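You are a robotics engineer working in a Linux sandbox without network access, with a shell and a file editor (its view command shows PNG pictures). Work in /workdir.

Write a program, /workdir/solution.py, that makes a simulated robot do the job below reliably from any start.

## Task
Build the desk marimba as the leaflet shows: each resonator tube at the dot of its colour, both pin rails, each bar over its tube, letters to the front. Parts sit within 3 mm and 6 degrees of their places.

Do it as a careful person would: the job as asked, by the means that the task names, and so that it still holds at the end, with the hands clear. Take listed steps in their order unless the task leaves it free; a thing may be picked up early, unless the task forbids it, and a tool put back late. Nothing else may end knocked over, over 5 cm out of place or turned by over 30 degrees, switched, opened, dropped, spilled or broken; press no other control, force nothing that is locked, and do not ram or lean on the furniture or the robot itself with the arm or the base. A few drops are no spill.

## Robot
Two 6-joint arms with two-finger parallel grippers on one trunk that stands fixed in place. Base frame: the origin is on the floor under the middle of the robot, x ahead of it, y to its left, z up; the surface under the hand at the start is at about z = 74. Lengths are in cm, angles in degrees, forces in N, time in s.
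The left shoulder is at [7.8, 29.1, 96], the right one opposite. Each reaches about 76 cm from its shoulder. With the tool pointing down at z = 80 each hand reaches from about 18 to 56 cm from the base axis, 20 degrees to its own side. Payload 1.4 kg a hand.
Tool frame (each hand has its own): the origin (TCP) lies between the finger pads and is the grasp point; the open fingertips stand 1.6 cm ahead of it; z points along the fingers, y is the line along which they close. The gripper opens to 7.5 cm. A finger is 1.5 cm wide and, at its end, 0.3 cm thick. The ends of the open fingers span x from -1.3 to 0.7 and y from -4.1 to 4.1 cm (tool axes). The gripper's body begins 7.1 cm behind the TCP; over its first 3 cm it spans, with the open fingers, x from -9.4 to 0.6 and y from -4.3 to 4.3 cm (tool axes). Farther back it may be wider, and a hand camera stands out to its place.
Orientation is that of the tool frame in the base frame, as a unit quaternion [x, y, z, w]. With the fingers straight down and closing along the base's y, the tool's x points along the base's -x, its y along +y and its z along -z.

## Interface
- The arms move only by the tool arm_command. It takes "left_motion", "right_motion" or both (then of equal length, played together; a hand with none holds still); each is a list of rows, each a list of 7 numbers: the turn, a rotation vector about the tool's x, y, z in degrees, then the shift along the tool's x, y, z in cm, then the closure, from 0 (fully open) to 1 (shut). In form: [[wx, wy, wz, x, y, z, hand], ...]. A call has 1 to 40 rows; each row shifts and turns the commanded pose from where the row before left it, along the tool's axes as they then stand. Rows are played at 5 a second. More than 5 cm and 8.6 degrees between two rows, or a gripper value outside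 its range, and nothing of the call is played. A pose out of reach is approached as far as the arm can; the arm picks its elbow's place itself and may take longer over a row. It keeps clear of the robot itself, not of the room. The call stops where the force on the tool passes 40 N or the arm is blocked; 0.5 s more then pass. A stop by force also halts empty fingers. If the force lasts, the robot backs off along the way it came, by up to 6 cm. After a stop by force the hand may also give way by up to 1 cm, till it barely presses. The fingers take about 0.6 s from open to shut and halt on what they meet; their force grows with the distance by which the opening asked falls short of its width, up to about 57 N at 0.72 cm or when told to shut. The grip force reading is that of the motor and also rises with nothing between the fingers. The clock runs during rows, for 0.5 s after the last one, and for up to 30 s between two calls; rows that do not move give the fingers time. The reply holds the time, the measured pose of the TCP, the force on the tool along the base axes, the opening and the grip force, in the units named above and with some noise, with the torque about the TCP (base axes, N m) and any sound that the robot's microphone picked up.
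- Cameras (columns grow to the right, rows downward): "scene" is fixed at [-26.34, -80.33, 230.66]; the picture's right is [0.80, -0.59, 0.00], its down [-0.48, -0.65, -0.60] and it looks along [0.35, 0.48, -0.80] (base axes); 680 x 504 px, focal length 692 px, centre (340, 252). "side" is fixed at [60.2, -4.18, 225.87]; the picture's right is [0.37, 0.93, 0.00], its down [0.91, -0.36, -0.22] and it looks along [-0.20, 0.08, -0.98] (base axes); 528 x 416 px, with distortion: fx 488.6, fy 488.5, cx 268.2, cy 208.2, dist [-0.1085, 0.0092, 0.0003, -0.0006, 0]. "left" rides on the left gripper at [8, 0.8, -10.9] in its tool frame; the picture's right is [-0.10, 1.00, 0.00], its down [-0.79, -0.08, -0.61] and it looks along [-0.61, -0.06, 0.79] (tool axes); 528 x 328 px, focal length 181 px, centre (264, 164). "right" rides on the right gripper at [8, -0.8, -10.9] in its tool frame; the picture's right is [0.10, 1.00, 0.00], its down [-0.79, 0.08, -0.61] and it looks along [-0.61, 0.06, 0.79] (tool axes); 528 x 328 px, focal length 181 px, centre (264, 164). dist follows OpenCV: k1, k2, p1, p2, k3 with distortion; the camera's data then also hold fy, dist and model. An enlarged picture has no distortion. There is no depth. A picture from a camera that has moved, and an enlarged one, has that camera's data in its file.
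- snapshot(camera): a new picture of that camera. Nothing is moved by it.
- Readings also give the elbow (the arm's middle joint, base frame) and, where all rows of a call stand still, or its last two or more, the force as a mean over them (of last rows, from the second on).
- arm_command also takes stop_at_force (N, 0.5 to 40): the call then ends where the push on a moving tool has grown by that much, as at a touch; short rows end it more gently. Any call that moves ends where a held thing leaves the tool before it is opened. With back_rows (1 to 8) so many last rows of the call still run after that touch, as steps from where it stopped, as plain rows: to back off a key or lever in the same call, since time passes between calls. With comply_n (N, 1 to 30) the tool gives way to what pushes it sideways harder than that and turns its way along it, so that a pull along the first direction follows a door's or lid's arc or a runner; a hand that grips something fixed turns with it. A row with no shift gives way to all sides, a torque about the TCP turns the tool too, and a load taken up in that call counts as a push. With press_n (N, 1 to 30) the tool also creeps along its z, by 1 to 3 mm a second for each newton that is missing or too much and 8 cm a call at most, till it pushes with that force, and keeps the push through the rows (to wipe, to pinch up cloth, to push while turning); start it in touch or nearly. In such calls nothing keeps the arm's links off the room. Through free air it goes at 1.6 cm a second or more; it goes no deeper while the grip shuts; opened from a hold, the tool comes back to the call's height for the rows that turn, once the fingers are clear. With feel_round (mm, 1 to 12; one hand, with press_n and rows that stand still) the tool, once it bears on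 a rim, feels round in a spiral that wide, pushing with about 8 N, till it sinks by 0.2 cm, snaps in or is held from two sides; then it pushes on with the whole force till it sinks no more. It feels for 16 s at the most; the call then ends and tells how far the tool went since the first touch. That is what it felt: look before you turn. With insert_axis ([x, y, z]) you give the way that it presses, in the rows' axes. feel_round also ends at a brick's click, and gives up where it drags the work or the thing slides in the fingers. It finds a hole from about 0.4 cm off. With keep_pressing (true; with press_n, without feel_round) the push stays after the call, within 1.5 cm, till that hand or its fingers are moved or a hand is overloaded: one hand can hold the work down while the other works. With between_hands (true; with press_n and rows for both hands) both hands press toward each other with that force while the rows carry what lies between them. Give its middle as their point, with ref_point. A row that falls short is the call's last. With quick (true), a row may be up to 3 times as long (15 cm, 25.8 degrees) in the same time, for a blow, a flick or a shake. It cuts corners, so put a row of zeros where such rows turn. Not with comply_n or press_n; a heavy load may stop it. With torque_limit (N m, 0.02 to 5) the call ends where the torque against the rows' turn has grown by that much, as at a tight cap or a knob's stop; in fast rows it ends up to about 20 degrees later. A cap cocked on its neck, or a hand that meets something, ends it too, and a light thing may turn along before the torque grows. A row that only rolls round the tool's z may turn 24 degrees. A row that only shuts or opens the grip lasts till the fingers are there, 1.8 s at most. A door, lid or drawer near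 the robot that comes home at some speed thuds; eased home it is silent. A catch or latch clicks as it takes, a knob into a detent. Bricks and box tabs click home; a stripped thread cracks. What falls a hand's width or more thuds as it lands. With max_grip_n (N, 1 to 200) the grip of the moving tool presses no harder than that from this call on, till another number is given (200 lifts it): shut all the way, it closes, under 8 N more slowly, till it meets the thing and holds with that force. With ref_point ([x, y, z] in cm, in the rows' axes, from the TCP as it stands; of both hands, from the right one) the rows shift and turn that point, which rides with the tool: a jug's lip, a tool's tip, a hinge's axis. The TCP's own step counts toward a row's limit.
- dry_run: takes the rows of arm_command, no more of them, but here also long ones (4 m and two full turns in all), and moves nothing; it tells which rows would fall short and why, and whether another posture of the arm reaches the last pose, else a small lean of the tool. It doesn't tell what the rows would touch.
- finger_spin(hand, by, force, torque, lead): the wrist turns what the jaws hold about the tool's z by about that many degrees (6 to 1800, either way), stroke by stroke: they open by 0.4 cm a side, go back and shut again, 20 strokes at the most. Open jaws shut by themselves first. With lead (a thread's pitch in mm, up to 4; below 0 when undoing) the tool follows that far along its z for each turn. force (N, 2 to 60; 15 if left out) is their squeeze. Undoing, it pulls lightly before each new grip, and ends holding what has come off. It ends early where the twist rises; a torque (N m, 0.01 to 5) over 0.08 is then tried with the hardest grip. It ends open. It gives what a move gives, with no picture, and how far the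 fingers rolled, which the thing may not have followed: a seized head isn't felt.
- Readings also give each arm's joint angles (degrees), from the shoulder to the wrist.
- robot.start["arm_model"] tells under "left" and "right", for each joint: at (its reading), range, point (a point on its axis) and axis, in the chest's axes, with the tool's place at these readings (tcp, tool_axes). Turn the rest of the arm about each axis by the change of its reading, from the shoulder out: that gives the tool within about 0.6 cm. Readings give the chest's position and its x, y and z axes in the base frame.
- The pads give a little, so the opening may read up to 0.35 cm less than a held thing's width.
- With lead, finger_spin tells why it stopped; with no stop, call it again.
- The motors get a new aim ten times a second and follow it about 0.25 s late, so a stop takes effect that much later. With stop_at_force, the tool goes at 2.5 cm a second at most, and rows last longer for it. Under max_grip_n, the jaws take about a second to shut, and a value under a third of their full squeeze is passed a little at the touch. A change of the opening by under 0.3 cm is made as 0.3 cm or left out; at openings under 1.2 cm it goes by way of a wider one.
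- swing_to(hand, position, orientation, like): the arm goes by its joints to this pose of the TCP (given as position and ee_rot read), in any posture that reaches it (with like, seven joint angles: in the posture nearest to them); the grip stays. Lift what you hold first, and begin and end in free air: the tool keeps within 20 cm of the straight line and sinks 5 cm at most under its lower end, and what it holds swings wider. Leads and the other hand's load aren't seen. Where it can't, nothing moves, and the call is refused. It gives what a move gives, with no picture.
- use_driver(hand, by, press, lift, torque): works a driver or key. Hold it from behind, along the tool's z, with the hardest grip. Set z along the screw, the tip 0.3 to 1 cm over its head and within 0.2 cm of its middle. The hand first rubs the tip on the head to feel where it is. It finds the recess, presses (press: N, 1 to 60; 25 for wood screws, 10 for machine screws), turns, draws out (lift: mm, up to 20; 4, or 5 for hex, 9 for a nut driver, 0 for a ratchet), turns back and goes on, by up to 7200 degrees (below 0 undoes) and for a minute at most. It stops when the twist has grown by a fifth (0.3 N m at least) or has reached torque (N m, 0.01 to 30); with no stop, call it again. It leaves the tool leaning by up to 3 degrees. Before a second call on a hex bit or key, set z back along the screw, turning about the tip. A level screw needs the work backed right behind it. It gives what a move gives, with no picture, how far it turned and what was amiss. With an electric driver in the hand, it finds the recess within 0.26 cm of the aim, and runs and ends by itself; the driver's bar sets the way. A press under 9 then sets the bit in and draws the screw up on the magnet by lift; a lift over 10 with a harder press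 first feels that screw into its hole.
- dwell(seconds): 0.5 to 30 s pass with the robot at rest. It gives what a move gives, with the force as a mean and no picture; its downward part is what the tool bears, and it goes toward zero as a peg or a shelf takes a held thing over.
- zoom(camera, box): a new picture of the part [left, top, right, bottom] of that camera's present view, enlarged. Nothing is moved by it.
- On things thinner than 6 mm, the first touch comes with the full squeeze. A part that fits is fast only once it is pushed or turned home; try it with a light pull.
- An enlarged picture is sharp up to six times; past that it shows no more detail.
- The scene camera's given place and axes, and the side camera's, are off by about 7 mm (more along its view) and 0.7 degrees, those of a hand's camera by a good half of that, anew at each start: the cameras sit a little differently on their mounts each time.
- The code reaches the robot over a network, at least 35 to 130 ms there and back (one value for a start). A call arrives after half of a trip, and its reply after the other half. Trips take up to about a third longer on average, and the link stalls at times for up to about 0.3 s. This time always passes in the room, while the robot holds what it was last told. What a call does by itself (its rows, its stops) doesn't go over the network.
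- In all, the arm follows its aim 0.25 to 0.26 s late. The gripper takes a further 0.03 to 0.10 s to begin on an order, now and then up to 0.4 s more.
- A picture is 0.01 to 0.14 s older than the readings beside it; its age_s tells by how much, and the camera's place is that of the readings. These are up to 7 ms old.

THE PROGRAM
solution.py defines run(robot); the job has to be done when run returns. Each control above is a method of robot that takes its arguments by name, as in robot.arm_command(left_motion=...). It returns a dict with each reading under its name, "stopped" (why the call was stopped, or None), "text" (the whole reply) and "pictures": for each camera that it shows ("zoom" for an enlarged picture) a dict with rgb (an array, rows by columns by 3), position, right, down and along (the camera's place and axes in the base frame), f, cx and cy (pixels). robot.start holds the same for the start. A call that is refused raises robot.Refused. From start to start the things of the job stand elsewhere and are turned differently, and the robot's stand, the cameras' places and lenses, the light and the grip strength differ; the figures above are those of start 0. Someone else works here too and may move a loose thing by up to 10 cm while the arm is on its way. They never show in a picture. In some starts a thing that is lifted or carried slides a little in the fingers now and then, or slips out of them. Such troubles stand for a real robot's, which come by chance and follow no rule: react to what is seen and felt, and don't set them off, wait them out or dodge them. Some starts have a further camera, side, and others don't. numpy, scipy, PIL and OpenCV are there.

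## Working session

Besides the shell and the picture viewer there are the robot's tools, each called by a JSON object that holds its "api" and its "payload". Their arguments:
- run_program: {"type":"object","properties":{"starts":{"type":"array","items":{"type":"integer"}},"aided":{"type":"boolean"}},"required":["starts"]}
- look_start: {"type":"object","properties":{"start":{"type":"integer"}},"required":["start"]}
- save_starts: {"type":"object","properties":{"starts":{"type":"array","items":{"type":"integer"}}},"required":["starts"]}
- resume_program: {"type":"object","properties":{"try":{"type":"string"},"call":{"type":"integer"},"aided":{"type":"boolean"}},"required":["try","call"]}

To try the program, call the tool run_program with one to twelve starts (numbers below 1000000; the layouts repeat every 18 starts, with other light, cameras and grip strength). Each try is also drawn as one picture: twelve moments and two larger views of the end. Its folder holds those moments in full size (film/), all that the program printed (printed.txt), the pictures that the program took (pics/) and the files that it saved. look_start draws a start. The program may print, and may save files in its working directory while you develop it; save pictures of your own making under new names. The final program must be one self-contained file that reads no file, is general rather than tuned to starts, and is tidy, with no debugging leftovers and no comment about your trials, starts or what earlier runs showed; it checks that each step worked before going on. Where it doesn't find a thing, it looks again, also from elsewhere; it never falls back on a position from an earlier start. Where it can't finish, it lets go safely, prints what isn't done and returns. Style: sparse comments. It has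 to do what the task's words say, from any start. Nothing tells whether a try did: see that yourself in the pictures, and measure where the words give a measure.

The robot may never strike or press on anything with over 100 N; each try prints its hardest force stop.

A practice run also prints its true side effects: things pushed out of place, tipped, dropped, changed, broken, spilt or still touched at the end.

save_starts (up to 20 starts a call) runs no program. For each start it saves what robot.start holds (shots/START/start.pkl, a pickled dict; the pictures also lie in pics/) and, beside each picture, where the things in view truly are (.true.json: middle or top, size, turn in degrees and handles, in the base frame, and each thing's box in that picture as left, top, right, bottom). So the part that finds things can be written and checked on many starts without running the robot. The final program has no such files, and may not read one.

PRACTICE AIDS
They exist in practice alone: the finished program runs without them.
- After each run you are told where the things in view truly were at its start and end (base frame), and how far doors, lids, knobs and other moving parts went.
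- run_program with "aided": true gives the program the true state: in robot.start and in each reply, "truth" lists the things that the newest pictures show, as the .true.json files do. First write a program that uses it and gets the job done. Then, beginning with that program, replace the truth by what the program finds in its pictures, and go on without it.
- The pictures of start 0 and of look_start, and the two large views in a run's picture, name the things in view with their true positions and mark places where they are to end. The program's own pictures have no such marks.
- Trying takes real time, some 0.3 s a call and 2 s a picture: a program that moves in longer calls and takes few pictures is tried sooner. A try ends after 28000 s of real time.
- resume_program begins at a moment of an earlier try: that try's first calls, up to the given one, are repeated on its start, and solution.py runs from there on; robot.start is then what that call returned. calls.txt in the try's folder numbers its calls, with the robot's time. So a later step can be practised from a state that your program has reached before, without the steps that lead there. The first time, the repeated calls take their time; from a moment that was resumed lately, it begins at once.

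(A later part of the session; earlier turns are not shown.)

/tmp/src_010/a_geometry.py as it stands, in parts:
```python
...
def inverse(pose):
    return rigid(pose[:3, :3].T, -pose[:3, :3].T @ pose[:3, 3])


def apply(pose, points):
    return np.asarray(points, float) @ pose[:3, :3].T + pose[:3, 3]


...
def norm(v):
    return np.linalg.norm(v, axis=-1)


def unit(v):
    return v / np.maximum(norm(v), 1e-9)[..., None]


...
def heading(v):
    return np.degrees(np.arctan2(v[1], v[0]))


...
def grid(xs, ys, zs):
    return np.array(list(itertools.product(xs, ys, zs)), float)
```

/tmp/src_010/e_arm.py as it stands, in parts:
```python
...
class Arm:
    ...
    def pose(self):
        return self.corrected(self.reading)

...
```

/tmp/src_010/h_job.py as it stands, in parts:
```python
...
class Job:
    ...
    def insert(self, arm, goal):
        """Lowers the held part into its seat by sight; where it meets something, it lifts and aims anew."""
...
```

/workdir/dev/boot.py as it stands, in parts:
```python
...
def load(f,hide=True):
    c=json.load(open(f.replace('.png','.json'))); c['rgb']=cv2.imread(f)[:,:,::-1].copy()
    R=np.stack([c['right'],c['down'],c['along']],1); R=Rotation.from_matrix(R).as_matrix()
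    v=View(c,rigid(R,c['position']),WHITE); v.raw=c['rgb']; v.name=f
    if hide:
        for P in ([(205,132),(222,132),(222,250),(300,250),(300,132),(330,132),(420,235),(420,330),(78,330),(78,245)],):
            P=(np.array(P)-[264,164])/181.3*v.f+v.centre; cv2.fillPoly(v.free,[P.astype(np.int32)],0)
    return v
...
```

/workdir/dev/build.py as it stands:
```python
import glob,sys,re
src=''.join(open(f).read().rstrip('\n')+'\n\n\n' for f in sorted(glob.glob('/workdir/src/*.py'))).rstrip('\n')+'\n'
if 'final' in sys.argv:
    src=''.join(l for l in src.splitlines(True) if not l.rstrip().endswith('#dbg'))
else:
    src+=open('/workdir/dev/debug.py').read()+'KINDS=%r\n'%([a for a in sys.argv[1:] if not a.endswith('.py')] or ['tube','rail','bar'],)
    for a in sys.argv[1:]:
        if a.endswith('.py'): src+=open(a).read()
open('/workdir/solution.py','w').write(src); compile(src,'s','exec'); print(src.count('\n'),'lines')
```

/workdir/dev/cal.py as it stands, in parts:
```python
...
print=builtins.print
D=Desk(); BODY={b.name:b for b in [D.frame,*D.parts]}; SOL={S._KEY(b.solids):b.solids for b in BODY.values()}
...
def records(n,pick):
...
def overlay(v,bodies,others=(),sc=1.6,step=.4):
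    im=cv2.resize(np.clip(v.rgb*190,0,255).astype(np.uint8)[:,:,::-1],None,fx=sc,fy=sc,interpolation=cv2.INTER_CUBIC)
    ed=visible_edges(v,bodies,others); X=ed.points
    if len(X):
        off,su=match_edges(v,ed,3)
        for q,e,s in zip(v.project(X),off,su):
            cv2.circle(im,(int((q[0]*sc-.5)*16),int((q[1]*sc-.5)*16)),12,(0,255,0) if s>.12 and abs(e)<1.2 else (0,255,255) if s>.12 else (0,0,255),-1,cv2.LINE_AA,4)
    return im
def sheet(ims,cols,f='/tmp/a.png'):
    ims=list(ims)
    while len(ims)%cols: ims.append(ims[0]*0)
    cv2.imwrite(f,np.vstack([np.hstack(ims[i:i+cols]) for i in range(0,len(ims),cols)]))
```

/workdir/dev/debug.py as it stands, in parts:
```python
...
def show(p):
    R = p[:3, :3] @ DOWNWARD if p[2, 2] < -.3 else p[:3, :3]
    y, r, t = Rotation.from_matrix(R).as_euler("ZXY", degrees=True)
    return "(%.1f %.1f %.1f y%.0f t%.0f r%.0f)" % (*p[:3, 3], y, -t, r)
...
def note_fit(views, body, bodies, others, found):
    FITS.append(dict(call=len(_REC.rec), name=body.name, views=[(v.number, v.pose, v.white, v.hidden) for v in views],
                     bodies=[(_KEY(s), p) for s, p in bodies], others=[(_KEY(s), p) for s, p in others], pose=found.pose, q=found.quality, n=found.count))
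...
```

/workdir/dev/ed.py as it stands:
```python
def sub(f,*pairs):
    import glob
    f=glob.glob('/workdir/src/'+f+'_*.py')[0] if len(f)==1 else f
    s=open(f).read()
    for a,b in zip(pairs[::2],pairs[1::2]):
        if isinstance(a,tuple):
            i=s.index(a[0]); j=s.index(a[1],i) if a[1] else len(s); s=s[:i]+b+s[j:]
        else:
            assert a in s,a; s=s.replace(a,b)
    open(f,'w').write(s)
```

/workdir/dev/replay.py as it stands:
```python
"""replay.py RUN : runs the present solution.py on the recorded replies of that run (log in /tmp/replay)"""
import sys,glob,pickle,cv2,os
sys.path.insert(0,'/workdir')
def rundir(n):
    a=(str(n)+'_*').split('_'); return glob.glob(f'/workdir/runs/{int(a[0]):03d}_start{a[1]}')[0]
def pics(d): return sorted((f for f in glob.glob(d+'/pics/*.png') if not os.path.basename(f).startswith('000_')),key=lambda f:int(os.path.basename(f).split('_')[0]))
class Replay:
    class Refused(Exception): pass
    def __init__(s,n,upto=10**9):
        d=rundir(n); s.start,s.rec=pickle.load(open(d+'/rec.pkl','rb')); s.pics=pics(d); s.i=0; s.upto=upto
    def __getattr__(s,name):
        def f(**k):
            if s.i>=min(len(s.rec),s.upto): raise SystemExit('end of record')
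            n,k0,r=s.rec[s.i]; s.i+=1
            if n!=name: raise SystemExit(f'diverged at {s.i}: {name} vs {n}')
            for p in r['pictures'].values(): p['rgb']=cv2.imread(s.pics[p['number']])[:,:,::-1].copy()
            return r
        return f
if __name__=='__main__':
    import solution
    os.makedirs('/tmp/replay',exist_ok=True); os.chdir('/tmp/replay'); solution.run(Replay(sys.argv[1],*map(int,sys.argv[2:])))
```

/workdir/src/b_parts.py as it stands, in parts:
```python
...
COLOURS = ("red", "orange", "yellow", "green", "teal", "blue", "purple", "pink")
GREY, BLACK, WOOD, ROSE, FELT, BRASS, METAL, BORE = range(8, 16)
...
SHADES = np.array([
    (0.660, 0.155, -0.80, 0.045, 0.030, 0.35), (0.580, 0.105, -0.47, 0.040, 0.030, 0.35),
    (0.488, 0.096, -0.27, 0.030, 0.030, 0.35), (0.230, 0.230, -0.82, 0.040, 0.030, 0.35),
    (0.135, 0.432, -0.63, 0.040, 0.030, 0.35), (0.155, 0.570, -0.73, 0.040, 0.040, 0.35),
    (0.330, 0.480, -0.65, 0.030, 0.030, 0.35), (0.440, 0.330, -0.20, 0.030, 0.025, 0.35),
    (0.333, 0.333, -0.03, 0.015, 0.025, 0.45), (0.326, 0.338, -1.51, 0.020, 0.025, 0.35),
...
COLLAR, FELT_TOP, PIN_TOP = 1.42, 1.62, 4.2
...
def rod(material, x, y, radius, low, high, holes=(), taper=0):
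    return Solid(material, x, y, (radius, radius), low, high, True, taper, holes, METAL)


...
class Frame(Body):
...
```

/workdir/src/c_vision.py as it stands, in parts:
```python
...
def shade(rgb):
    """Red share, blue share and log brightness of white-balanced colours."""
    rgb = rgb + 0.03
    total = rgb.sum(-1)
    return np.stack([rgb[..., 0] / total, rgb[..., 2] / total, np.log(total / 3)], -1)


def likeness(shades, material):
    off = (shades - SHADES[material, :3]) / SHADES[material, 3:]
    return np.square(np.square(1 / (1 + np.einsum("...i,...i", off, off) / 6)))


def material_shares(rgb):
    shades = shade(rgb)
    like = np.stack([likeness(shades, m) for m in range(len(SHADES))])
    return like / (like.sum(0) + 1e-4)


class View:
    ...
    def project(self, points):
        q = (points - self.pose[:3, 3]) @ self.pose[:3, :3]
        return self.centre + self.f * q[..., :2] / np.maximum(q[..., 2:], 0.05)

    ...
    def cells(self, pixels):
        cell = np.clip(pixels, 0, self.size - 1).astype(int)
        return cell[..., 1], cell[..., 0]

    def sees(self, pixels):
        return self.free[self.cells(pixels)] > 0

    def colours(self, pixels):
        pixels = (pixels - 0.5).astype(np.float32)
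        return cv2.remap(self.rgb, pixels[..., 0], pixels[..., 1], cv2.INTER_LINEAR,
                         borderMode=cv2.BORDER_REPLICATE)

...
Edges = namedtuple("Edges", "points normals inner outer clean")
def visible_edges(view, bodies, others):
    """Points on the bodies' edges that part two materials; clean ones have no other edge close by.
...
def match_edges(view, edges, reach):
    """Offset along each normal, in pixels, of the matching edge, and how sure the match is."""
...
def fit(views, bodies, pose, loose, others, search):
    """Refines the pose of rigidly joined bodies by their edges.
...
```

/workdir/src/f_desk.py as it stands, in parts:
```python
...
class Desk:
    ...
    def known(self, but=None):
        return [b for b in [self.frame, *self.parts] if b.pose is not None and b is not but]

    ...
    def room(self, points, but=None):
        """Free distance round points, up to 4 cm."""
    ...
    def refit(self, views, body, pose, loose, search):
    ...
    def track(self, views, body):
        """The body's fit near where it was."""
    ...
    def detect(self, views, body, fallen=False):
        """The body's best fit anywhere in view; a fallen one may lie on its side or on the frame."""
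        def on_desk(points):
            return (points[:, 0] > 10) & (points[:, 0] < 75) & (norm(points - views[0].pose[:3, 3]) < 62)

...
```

```bash
cd /workdir && cat > /tmp/e.py <<'EOF'
import sys; sys.path.insert(0,'/workdir/dev')
from ed import sub
sub('b','7.4, 8.0, 9.8, 17.58','7.42, 8.0, 9.82, 17.6','1.42, 1.62, 4.2','1.42, 1.62, 4.22','33.45, 6.8,','33.44, 6.76,',
'33.45, 0.93, 0.85, 3.15) for y in (-4.02, 4.02)','33.44, 0.9, 0.9, 3.2) for y in (-4.0, 4.0)','15.1, 5.81)','15.1, 5.8)','1.73, depth','1.76, depth',
'high - 0.3), rod(material, x, y, radius, high - 0.3, high, taper=0.37)','high - 0.25), rod(material, x, y, radius, high - 0.25, high, taper=0.4)',
'1.55, 37.0, 0, 1.42,','1.54, 37.0, 0, 1.4,','1.16, 32.7, 1.42','1.15, 32.7, 1.4','side * 4.975','side * 4.968','side * 2.71','side * 2.7')
EOF
python3 /tmp/e.py && python3 dev/build.py && cat > /tmp/c4.py <<'EOF'
exec(open('/workdir/dev/cal.py').read())
import time,collections
run=sys.argv[1]
def pick(F):
    o={}
    for f in F:
        if f['q']>.58 and f['n']>25 and (f['name'],f['call']) not in o: o[f['name'],f['call']]=f
    o={(n,c//6):f for (n,c),f in o.items()}
    return list(o.values())
R=collections.defaultdict(list); t=time.time()
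for g in records(run,pick):
    b=BODY[g['name']]; f=fit(g['views'],g['bodies'],g['pose'],(2,2,2,.4,.4,.4),g['others'],.3); d=inverse(g['pose'])@f.pose
    R[type(b).__name__].append((g['q'],f.quality,f.count,norm(d[:3,3])))
    if f.quality<.55: print('low',g['call'],g['name'],'%.2f/%d -> %.2f/%d'%(g['q'],g['n'],f.quality,f.count))
    if b.key<8:
        ch=np.zeros(2); sh=np.zeros(8)
        for v in g['views']:
            e=visible_edges(v,[(b.solids,f.pose)],g['others']); px=(v.project(e.points)-2*e.normals)[e.inner==b.key]
            if len(px): c=v.colours(px[None])[0]; ch+=(shade(c)[:,:2]-1/3).sum(0); sh+=material_shares(c)[:8].sum(1)
        a=np.argmax(unit(SHADES[:8,:2]-1/3)@ch)
        if sh.sum() and (a!=b.key or sh.argmax()!=b.key): print('colour',g['call'],g['name'],'%.2f/%d'%(f.quality,f.count),COLOURS[a],round(heading(ch)),COLOURS[sh.argmax()],(sh[b.key]/sh.max()).round(2))
for k,v in R.items(): print(k,len(v),*np.percentile(v,[5,25,50,95],axis=0).T)
print(time.time()-t)
EOF
(python3 /tmp/c4.py 10_1 > /tmp/o1 &) ; python3 /tmp/c4.py 10_12; sleep 5; cat /tmp/o1
```

```text
1378 lines
colour 28 purple bar 0.77/114 blue 125 blue 0.34
colour 36 purple bar 0.83/164 blue 126 blue 0.24
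colour 46 teal bar 0.75/308 blue 126 blue 0.03
colour 111 red bar 0.92/130 red -27 pink 0.18
colour 311 red bar 0.73/72 red -25 pink 0.0
low 431 rear rail 0.60/237 -> 0.49/140
low 551 front rail 0.61/71 -> 0.44/19
low 587 rear rail 0.62/306 -> 0.39/239
low 646 frame 0.67/139 -> 0.51/123
colour 705 purple bar 0.77/106 blue 125 blue 0.22
colour 705 yellow bar 0.72/85 orange -41 orange 0.07
colour 719 teal bar 0.65/23 teal 155 purple 0.9
low 961 frame 0.76/421 -> 0.38/694
low 1065 frame 0.59/553 -> 0.42/609
low 1072 frame 0.70/343 -> 0.54/608
low 1084 frame 0.65/305 -> 0.50/578
low 1108 frame 0.81/232 -> 0.53/459
low 1144 frame 0.60/340 -> 0.54/565
low 1148 frame 0.66/318 -> 0.55/563
low 1186 frame 0.73/326 -> 0.53/579
low 1190 frame 0.65/306 -> 0.52/553
Frame 178 [0.66 0.76 0.81 0.93] [0.55 0.73 0.82 0.92] [122.1  306.   387.5  660.15] [0.02 0.03 0.05 0.15]
Tube 139 [0.67 0.75 0.83 0.92] [0.71 0.74 0.81 0.9 ] [26.9 53.  59.  95. ] [0.01 0.01 0.03 0.06]
Rail 85 [0.59 0.7  0.74 0.92] [0.59 0.76 0.86 0.98] [ 78.8 197.  270.  798. ] [0.02 0.04 0.08 0.26]
Bar 212 [0.69 0.75 0.8  0.97] [0.71 0.76 0.84 0.99] [ 42.3   75.75 100.   220.2 ] [0.   0.01 0.02 0.06]
36.47414708137512
low 32 front rail 0.72/486 -> 0.00/0
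low 46 teal tube 0.70/53 -> 0.00/0
low 123 blue tube 0.70/32 -> 0.00/0
colour 210 red bar 0.76/49 red -28 pink 0.01
low 210 blue tube 0.70/28 -> 0.00/0
colour 382 red bar 0.71/49 red -28 pink 0.33
low 454 pink tube 0.70/30 -> 0.00/0
colour 458 red bar 0.85/60 red -28 pink 0.06
colour 509 red bar 0.68/33 red -31 pink 0.33
colour 640 teal bar 0.69/16 teal 143 purple 0.65
low 739 teal bar 0.66/42 -> 0.50/20
colour 782 orange bar 0.71/35 orange -36 pink 0.0
low 793 front rail 0.69/40 -> 0.27/26
low 1072 front rail 0.58/33 -> 0.51/28
low 1087 front rail 0.70/31 -> 0.46/56
colour 1089 pink bar 0.70/24 purple 65 pink 1.0
low 1103 purple bar 0.74/90 -> 0.54/108
low 1109 purple bar 0.71/87 -> 0.50/107
low 1139 frame 0.66/64 -> 0.52/138
Frame 169 [0.63 0.73 0.82 0.93] [0.61 0.72 0.81 0.93] [140.8 302.  381.  563.4] [0.02 0.04 0.06 0.15]
Tube 127 [0.69 0.76 0.82 0.93] [0.67 0.76 0.82 0.9 ] [29.9 53.  60.  93.8] [0.01 0.02 0.02 0.09]
Rail 77 [0.62 0.69 0.75 0.93] [0.58 0.75 0.84 0.96] [ 49.2 182.  230.  805.6] [0.01 0.03 0.07 0.21]
Bar 201 [0.66 0.75 0.78 0.99] [0.68 0.74 0.82 1.  ] [ 35.  74. 104. 191.] [0.   0.01 0.01 0.05]
35.33222317695618
```

```bash
cd /workdir && python3 dev/ov.py 10_12 2 1.7 646:frame 660:frame && cp /tmp/a.png /tmp/b.png && python3 dev/ov.py 10_1 2 1.7 1139:frame 1103 && python3 -c "
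import cv2,numpy as np; cv2.imwrite('/tmp/a.png',np.vstack([cv2.imread('/tmp/b.png'),cv2.imread('/tmp/a.png')]))"
```

```text
(no output)
```

View /tmp/a.png

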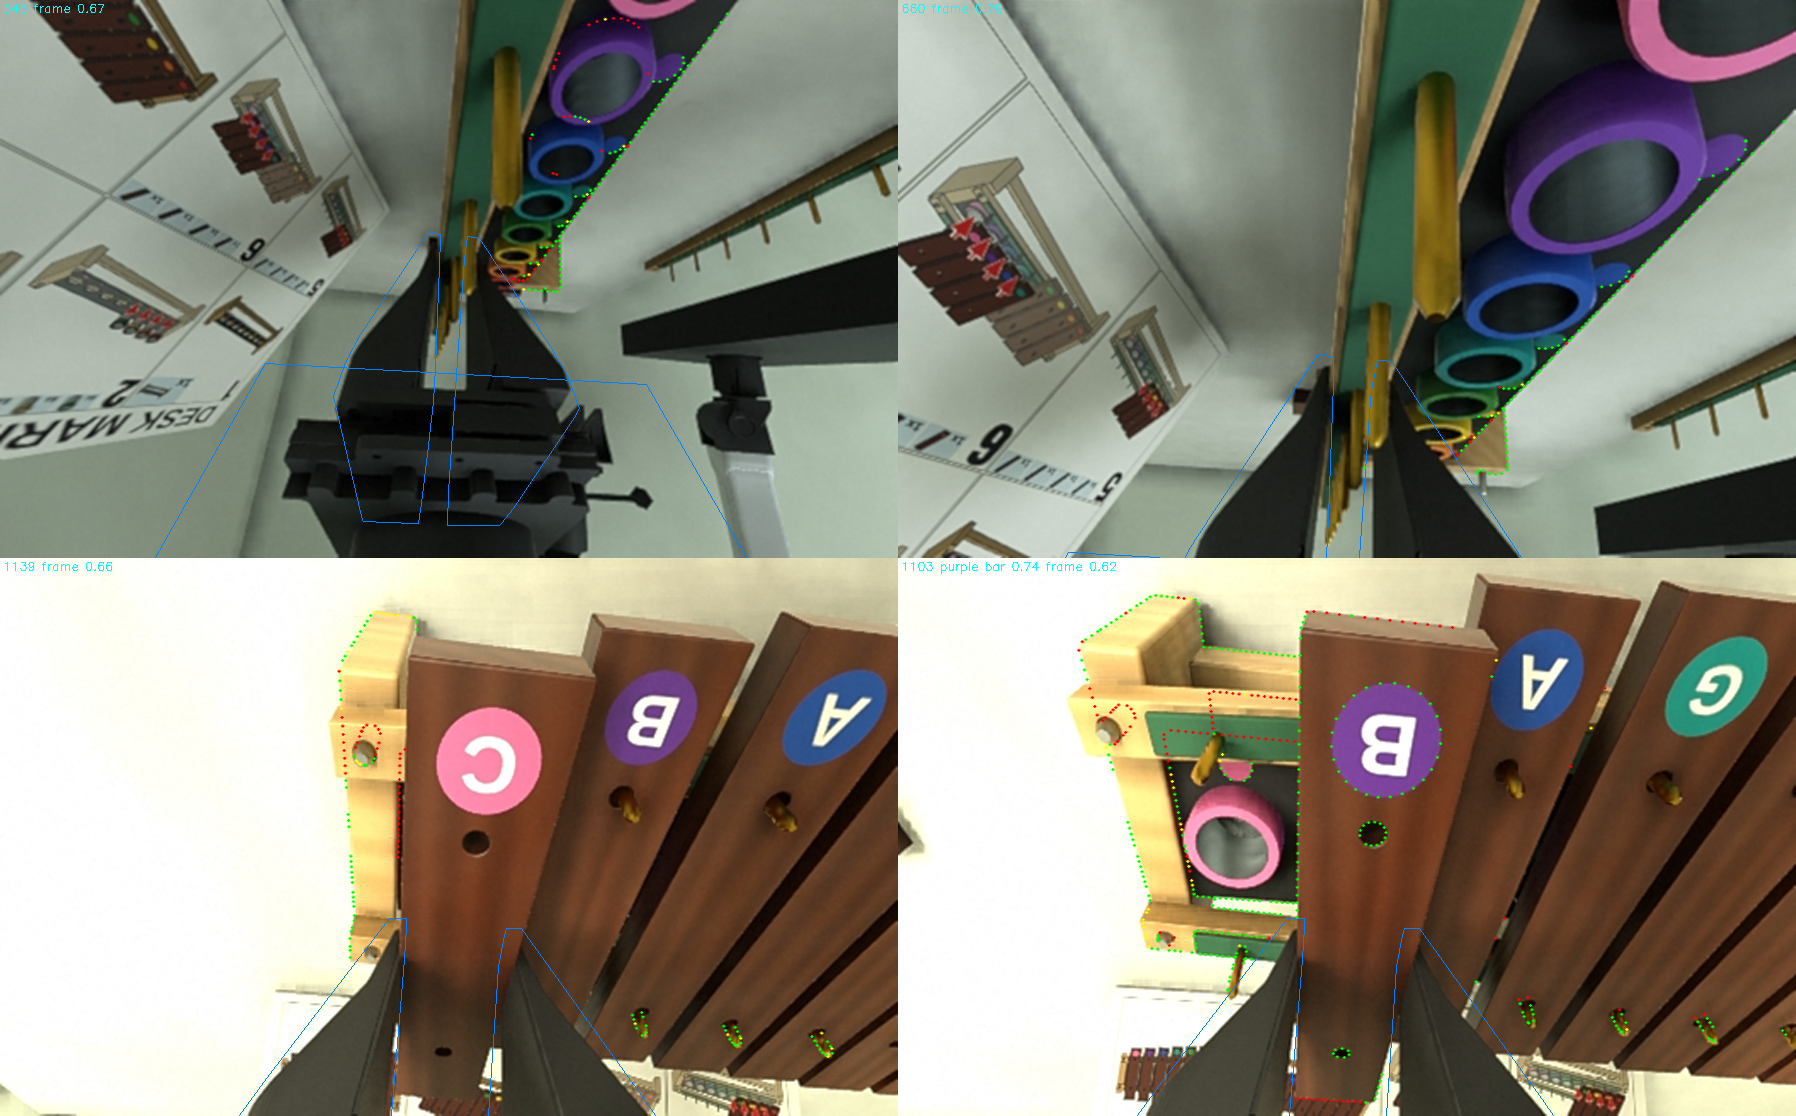

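```bash
cd /workdir && cat > /tmp/c2.py <<'EOF'
exec(open('/workdir/dev/cal.py').read())
g=next(records('10_1',lambda F:[f for f in F if f['call']==1103 and f['name']=='purple bar']))
v=g['views'][0]; e=visible_edges(v,[(g['bodies'][0][0],g['pose'])],g['others']); off,su=match_edges(v,e,3); px=v.project(e.points); print(v.white)
for i in np.flatnonzero(su<.12)[::5]:
    c=v.colours((px[i]+np.arange(-3,4)[:,None]*e.normals[i])[None])[0]; print(px[i],e.inner[i],e.outer[i],su[i].round(2),shade(c)[[0,-1]].ravel(),c.mean(1))
EOF
python3 /tmp/c2.py
```

```text
[238.75 234.75 195.  ]
[240.63  31.75] 11 8 0.07 [ 0.37  0.3  -0.42  0.34  0.33  0.07] [0.63 0.6  0.69 0.97 1.06 1.05 1.04]
[282.02  35.79] 11 8 0.09 [ 0.38  0.3  -0.36  0.34  0.33 -0.  ] [0.67 0.66 0.63 0.68 0.91 1.   0.97]
[318.88  40.04] 11 8 0.1 [ 0.38  0.3  -0.37  0.34  0.33 -0.08] [0.66 0.66 0.64 0.66 0.79 0.9  0.89]
[261.84 319.47] 11 8 0.0 [ 0.4   0.27 -1.17  0.46  0.25 -1.12] [0.28 0.29 0.29 0.27 0.28 0.29 0.29]
[245.16 318.43] 11 8 0.0 [ 0.44  0.25 -0.93  0.45  0.26 -1.18] [0.36 0.37 0.37 0.32 0.25 0.26 0.28]
```

```bash
cd /workdir && cat > /tmp/e.py <<'EOF'
import sys; sys.path.insert(0,'/workdir/dev')
from ed import sub
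sub('c','"points normals inner outer clean"','"points normals inner outer clean body"',
"    return Edges(points[keep], normals[keep], material[0, keep], material[3, keep], clean[keep])",
"""    body = np.repeat(np.arange(len(bodies)), [len(solids) for solids, _ in bodies])[owners]
    return Edges(*(column[keep] for column in (points, normals, material[0], material[3], clean, body)))""",
("    seen = view.sees(line)\n","    best = np.argmax"),
'''    seen = view.sees(line)
    typical = np.maximum(inside[:, 1:-5], inside[:, :-6]) * np.maximum(outside[:, 5:-1], outside[:, 6:])
    # Sheen and exposure change a colour, but hardly the way in which it differs from its neighbour.
    expected = unit((SHADES[edges.inner] - SHADES[edges.outer])[:, None, :3] / SHADES[0, 3:])
    agreement = (unit((shades[:, 1:-5] - shades[:, 5:-1]) / SHADES[0, 3:]) * expected).sum(-1)
    sure = (np.maximum(typical, 0.3 * np.maximum(agreement, 0) ** 4) * np.tanh(contrast[:, 2:-2] / 0.2)
            * ((mid >= left) & (mid > right) & seen[:, :-6] & seen[:, 6:]))
''',
'"""Refines the pose of rigidly joined bodies by their edges.\n','"""Refines the pose of joined bodies, each given as (solids, place, play), by their edges.\n',
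'for solids, at in bodies], []','for solids, at, _ in bodies], []',
("            lhs, rhs, pulls, close = weight.copy()","            change = np.linalg.solve(lhs, rhs)"),
'''            terms = map(np.concatenate, zip(*(edge_terms(pose, *match) for match in matches)))
            rows, errors, weights, close, owners = terms
            lhs, rhs = weight.copy(), -weight @ drift
            for owner in np.unique(owners):
                own = owners == owner
                weighted = rows[own].T * weights[own]
                give = np.eye(6) + weighted @ rows[own] * (bodies[owner][2] * np.array([4, 4, 4, 1, 1, 0.5])) ** 2
                weighted = np.linalg.solve(give, weighted)
                lhs, rhs = lhs + weighted @ rows[own], rhs + weighted @ errors[own]
''',
"    pulls, close = np.vstack(pulls), np.concatenate(close)\n","    pulls = unit(rows[:, 3:])\n",
'Fit = namedtuple(','''def edge_terms(pose, view, edges, local, target, sure, reach):
    """Per edge point: how it moves with the pose, its error, its weight, whether it is in place, its body."""
    points, blur = apply(pose, local), np.where(edges.clean, 0, 1.2)
    error = ((target - view.project(points)) * edges.normals).sum(1)
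    q = (points - view.pose[:3, 3]) @ view.pose[:3, :3]
    pull = np.c_[edges.normals, -(edges.normals * q[:, :2]).sum(1) / q[:, 2]] * (view.f / q[:, 2:])
    pull = pull @ view.pose[:3, :3].T
    spread = np.hypot(max(0.6, reach), blur)
    weight = sure / (1 + (error / spread) ** 2) ** 1.5 / (1 + spread ** 2 + 2 * blur)
    close = (sure > 0) & (np.abs(error) < np.hypot(np.maximum(1.0, 0.07 * view.f / q[:, 2]), blur))
    return np.c_[np.radians(np.cross(points - pose[:3, 3], pull)), pull], error, weight, close, edges.body


Fit = namedtuple(''',
"edge_terms(pose, *match)","edge_terms(pose, *match, tighten)","sure, reach):","sure, reach, tighten):","max(0.6, reach)","max(0.6, tighten * reach)")
sub('f',
('    def move(self','    def room('),
'''    def carried_by(self, body):
        return [part for part in self.parts if part.seated and body is self.frame]

    def move(self, body, pose):
        body.pose = pose
        for part in self.carried_by(body):
            part.pose = pose @ part.seat

''',
('    def refit(self','    def track('),
'''    def refit(self, views, body, pose, loose, search):
        carried = self.carried_by(body)
        bodies = [(body.solids, np.eye(4), 0)]
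        bodies += [(part.solids, part.seat, 0 if part in self.rails else 0.7 * part.play) for part in carried]
        others = [(other.solids, other.pose) for other in self.known(body) if other not in carried]
        found = fit(views, bodies, pose, loose, others, search)
        note_fit(views, body, [b[:2] for b in bodies], others, found)  #dbg
        return found

    def plausible(self, views, body, found, least):
        if found.quality < least or found.count < body.least_edges:
            return False
        if body in self.rails:
            twins = [rail for rail in self.known(body) if rail in self.rails]
            return ends_match(views, found.pose) and all(
                norm(apply(inverse(found.pose), twin.pose[:3, 3])[::2]) > 1.2 for twin in twins)
        return body is self.frame or hue_of(views, body, found.pose) in (body.key, None)

''',
'class Desk:','''def hue_of(views, part, pose):
    """Which of the kit's colours the part shows where it should show its own; None if that is hidden."""
    colours = np.zeros((0, 3))
    for view in views:
        edges = visible_edges(view, [(part.solids, pose)], [])
        pixels = (view.project(edges.points) - 2 * edges.normals)[edges.inner == part.key]
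        colours = np.vstack([colours, view.rgb[view.cells(pixels)]])
    chroma = (shade(colours)[:, :2] - 1 / 3).sum(0)
    return np.argmax(unit(SHADES[:8, :2] - 1 / 3) @ chroma) if len(colours) > 2 else None


def ends_match(views, pose):
    """Whether a rail's felt ends where it should: its pins alone would also fit a station farther on."""
    for view, end, (distance, felt) in itertools.product(views, (-1, 1), ((14.8, True), (18.2, False))):
        pixels = view.project(apply(pose, grid((-0.3, 0, 0.3), end * (distance + np.arange(-1, 1.1, 0.5)), [FELT_TOP])))
        pixels = pixels[view.sees(pixels)]
        green = likeness(shade(view.rgb[view.cells(pixels)]), FELT) > 0.08
        if len(pixels) > 11 and (green.mean() < 0.05 if felt else green.mean() > 0.6):
            return False
    return True


class Desk:''',
('        def on_desk(points):','        rests = [np'),
'''        def on_desk(points):
            near = True if fallen or body.pose is None else norm(points - body.centre) < 15 + norm(body.high)
            return near & (points[:, 0] > 10) & (points[:, 0] < 75) & (norm(points - views[0].pose[:3, 3]) < 62)

''',
"for bar in [p for p in self.parts if p.seated and isinstance(p, Bar) and body is self.frame][::3]:","for bar in [part for part in self.carried_by(body) if isinstance(part, Bar)][::3]:")
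sub('b','spins, sweep = (0,), 360\n','spins, sweep, least_edges = (0,), 360, 25\n','class Frame(Body):\n','class Frame(Body):\n    least_edges = 100\n\n',
'spins, sweep, width = (0, 180), 180, 1.55','spins, sweep, width, least_edges = (0, 180), 180, 1.54, 70')
EOF
python3 /tmp/e.py && python3 dev/build.py && cat > /tmp/c5.py <<'EOF'
exec(open('/workdir/dev/cal.py').read())
import time,collections
S.note_fit=lambda *a:None
run=sys.argv[1]; d=rundir(run); F=pickle.load(open(d+'/fits.pkl','rb'))
calls=sorted({f['call'] for f in F if len(f['views'])==3 and f['call']<70})+[int(a) for a in sys.argv[2:]]
truth={}
for f in F:
    if f['call']<70 and f['q']*f['n']**.15>truth.get(f['name'],(0,))[0]: truth[f['name']]=(f['q']*f['n']**.15,f['pose'])
for c in calls:
    g=next(records(run,lambda F:[f for f in F if f['call']==c])); t=time.time(); ok=[]
    for b in BODY.values():
        f=D.detect(g['views'],b)
        if f:
            e=min(norm((truth[n][1]-f.pose)[:3,3]) for n in ([b.name] if 'rail' not in b.name else ['rear rail','front rail']))
            s='%s %.2f/%d'%(b.name[:3]+b.name.split()[-1][0],f.quality,f.count)
            ok.append(s if e<5 else '\n   FALSE '+s+' '+show(f.pose)+str(np.sqrt(np.diag(f.spread)))+'\n')
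    print(c,'%.0fs'%(time.time()-t),*ok)
EOF
(python3 /tmp/c5.py 10_1 > /tmp/o1 &) ; python3 /tmp/c5.py 10_12; sleep 8; cat /tmp/o1
```

```text
1404 lines
28 8s fraf 0.81/343 redt 0.79/113 yelt 0.74/77 teat 0.74/70 purt 0.74/76 rear 0.85/626 fror 0.85/626
32 8s fraf 0.86/222 orat 0.76/95 gret 0.74/62 blut 0.72/58 pint 0.76/108 rear 0.92/636 fror 0.92/636 pinb 0.81/167
36 11s redt 0.76/131 orat 0.74/105 yelt 0.76/85 teat 0.73/95 blut 0.72/63 purt 0.75/99 pint 0.71/73 rear 0.96/841 fror 0.96/841
41 11s fraf 0.80/341 yelt 0.71/81 gret 0.73/97 blut 0.72/52 purt 0.71/88 pint 0.74/92 rear 0.96/808 fror 0.96/808 greb 0.82/159 pinb 0.81/143
46 8s fraf 0.92/826 yelb 0.92/345 blub 0.99/309 purb 0.94/197
51 7s fraf 0.94/838 blut 0.76/106 
   FALSE rear 0.67/551 (31.5 -8.7 75.5 y175 t-0 r1)[0.55 0.28 0.07 0.01 0.21 0.18]
 
   FALSE fror 0.67/551 (31.5 -8.7 75.5 y175 t-0 r1)[0.55 0.28 0.07 0.01 0.21 0.18]
 redb 0.96/264 greb 0.94/267 
   FALSE teab 0.74/172 (51.5 -23.1 73.9 y-92 t-0 r0)[1.93 1.58 0.97 0.12 0.17 0.27]
 pinb 1.00/245
56 4s purt 0.70/33 orab 0.99/182 purb 0.90/294
28 8s fraf 0.81/228 redt 0.70/33 yelt 0.74/82 teat 0.74/91 purt 0.73/57 rear 0.93/652 fror 0.93/652 orab 0.84/113 purb 0.70/76
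32 8s fraf 0.89/297 orat 0.75/95 gret 0.74/79 blut 0.73/65 pint 0.76/96 rear 0.93/635 fror 0.93/635 greb 0.85/123 pinb 0.83/142
36 11s fraf 0.83/362 redt 0.73/98 orat 0.75/109 yelt 0.77/104 teat 0.74/95 blut 0.73/79 purt 0.73/73 rear 0.97/819 fror 0.97/819 pinb 0.74/112
41 10s fraf 0.78/337 yelt 0.72/91 gret 0.75/120 blut 0.74/69 purt 0.72/71 pint 0.74/95 rear 0.96/806 fror 0.96/806 greb 0.85/175 teab 0.84/123 pinb 0.76/125
46 9s fraf 0.93/943 redt 0.80/98 purt 0.78/111 rear 0.76/480 fror 0.76/480 orab 0.83/285 yelb 0.99/378 blub 0.90/189 purb 0.90/232
51 6s fraf 0.94/677 blut 0.76/113 redb 0.82/247 greb 0.97/289 teab 0.98/266 pinb 0.99/233
```

```bash
cd /workdir && cat > /tmp/c2.py <<'EOF'
exec(open('/workdir/dev/cal.py').read())
S.note_fit=lambda *a:None
g=next(records('10_12',lambda F:[f for f in F if f['call']==51])); b=BODY['rear rail']
f=D.detect(g['views'],b)
sheet([overlay(v,[(b.solids,f.pose)],[],1.2) for v in g['views']],3)
EOF
python3 /tmp/c2.py
```

```text
(no output)
```

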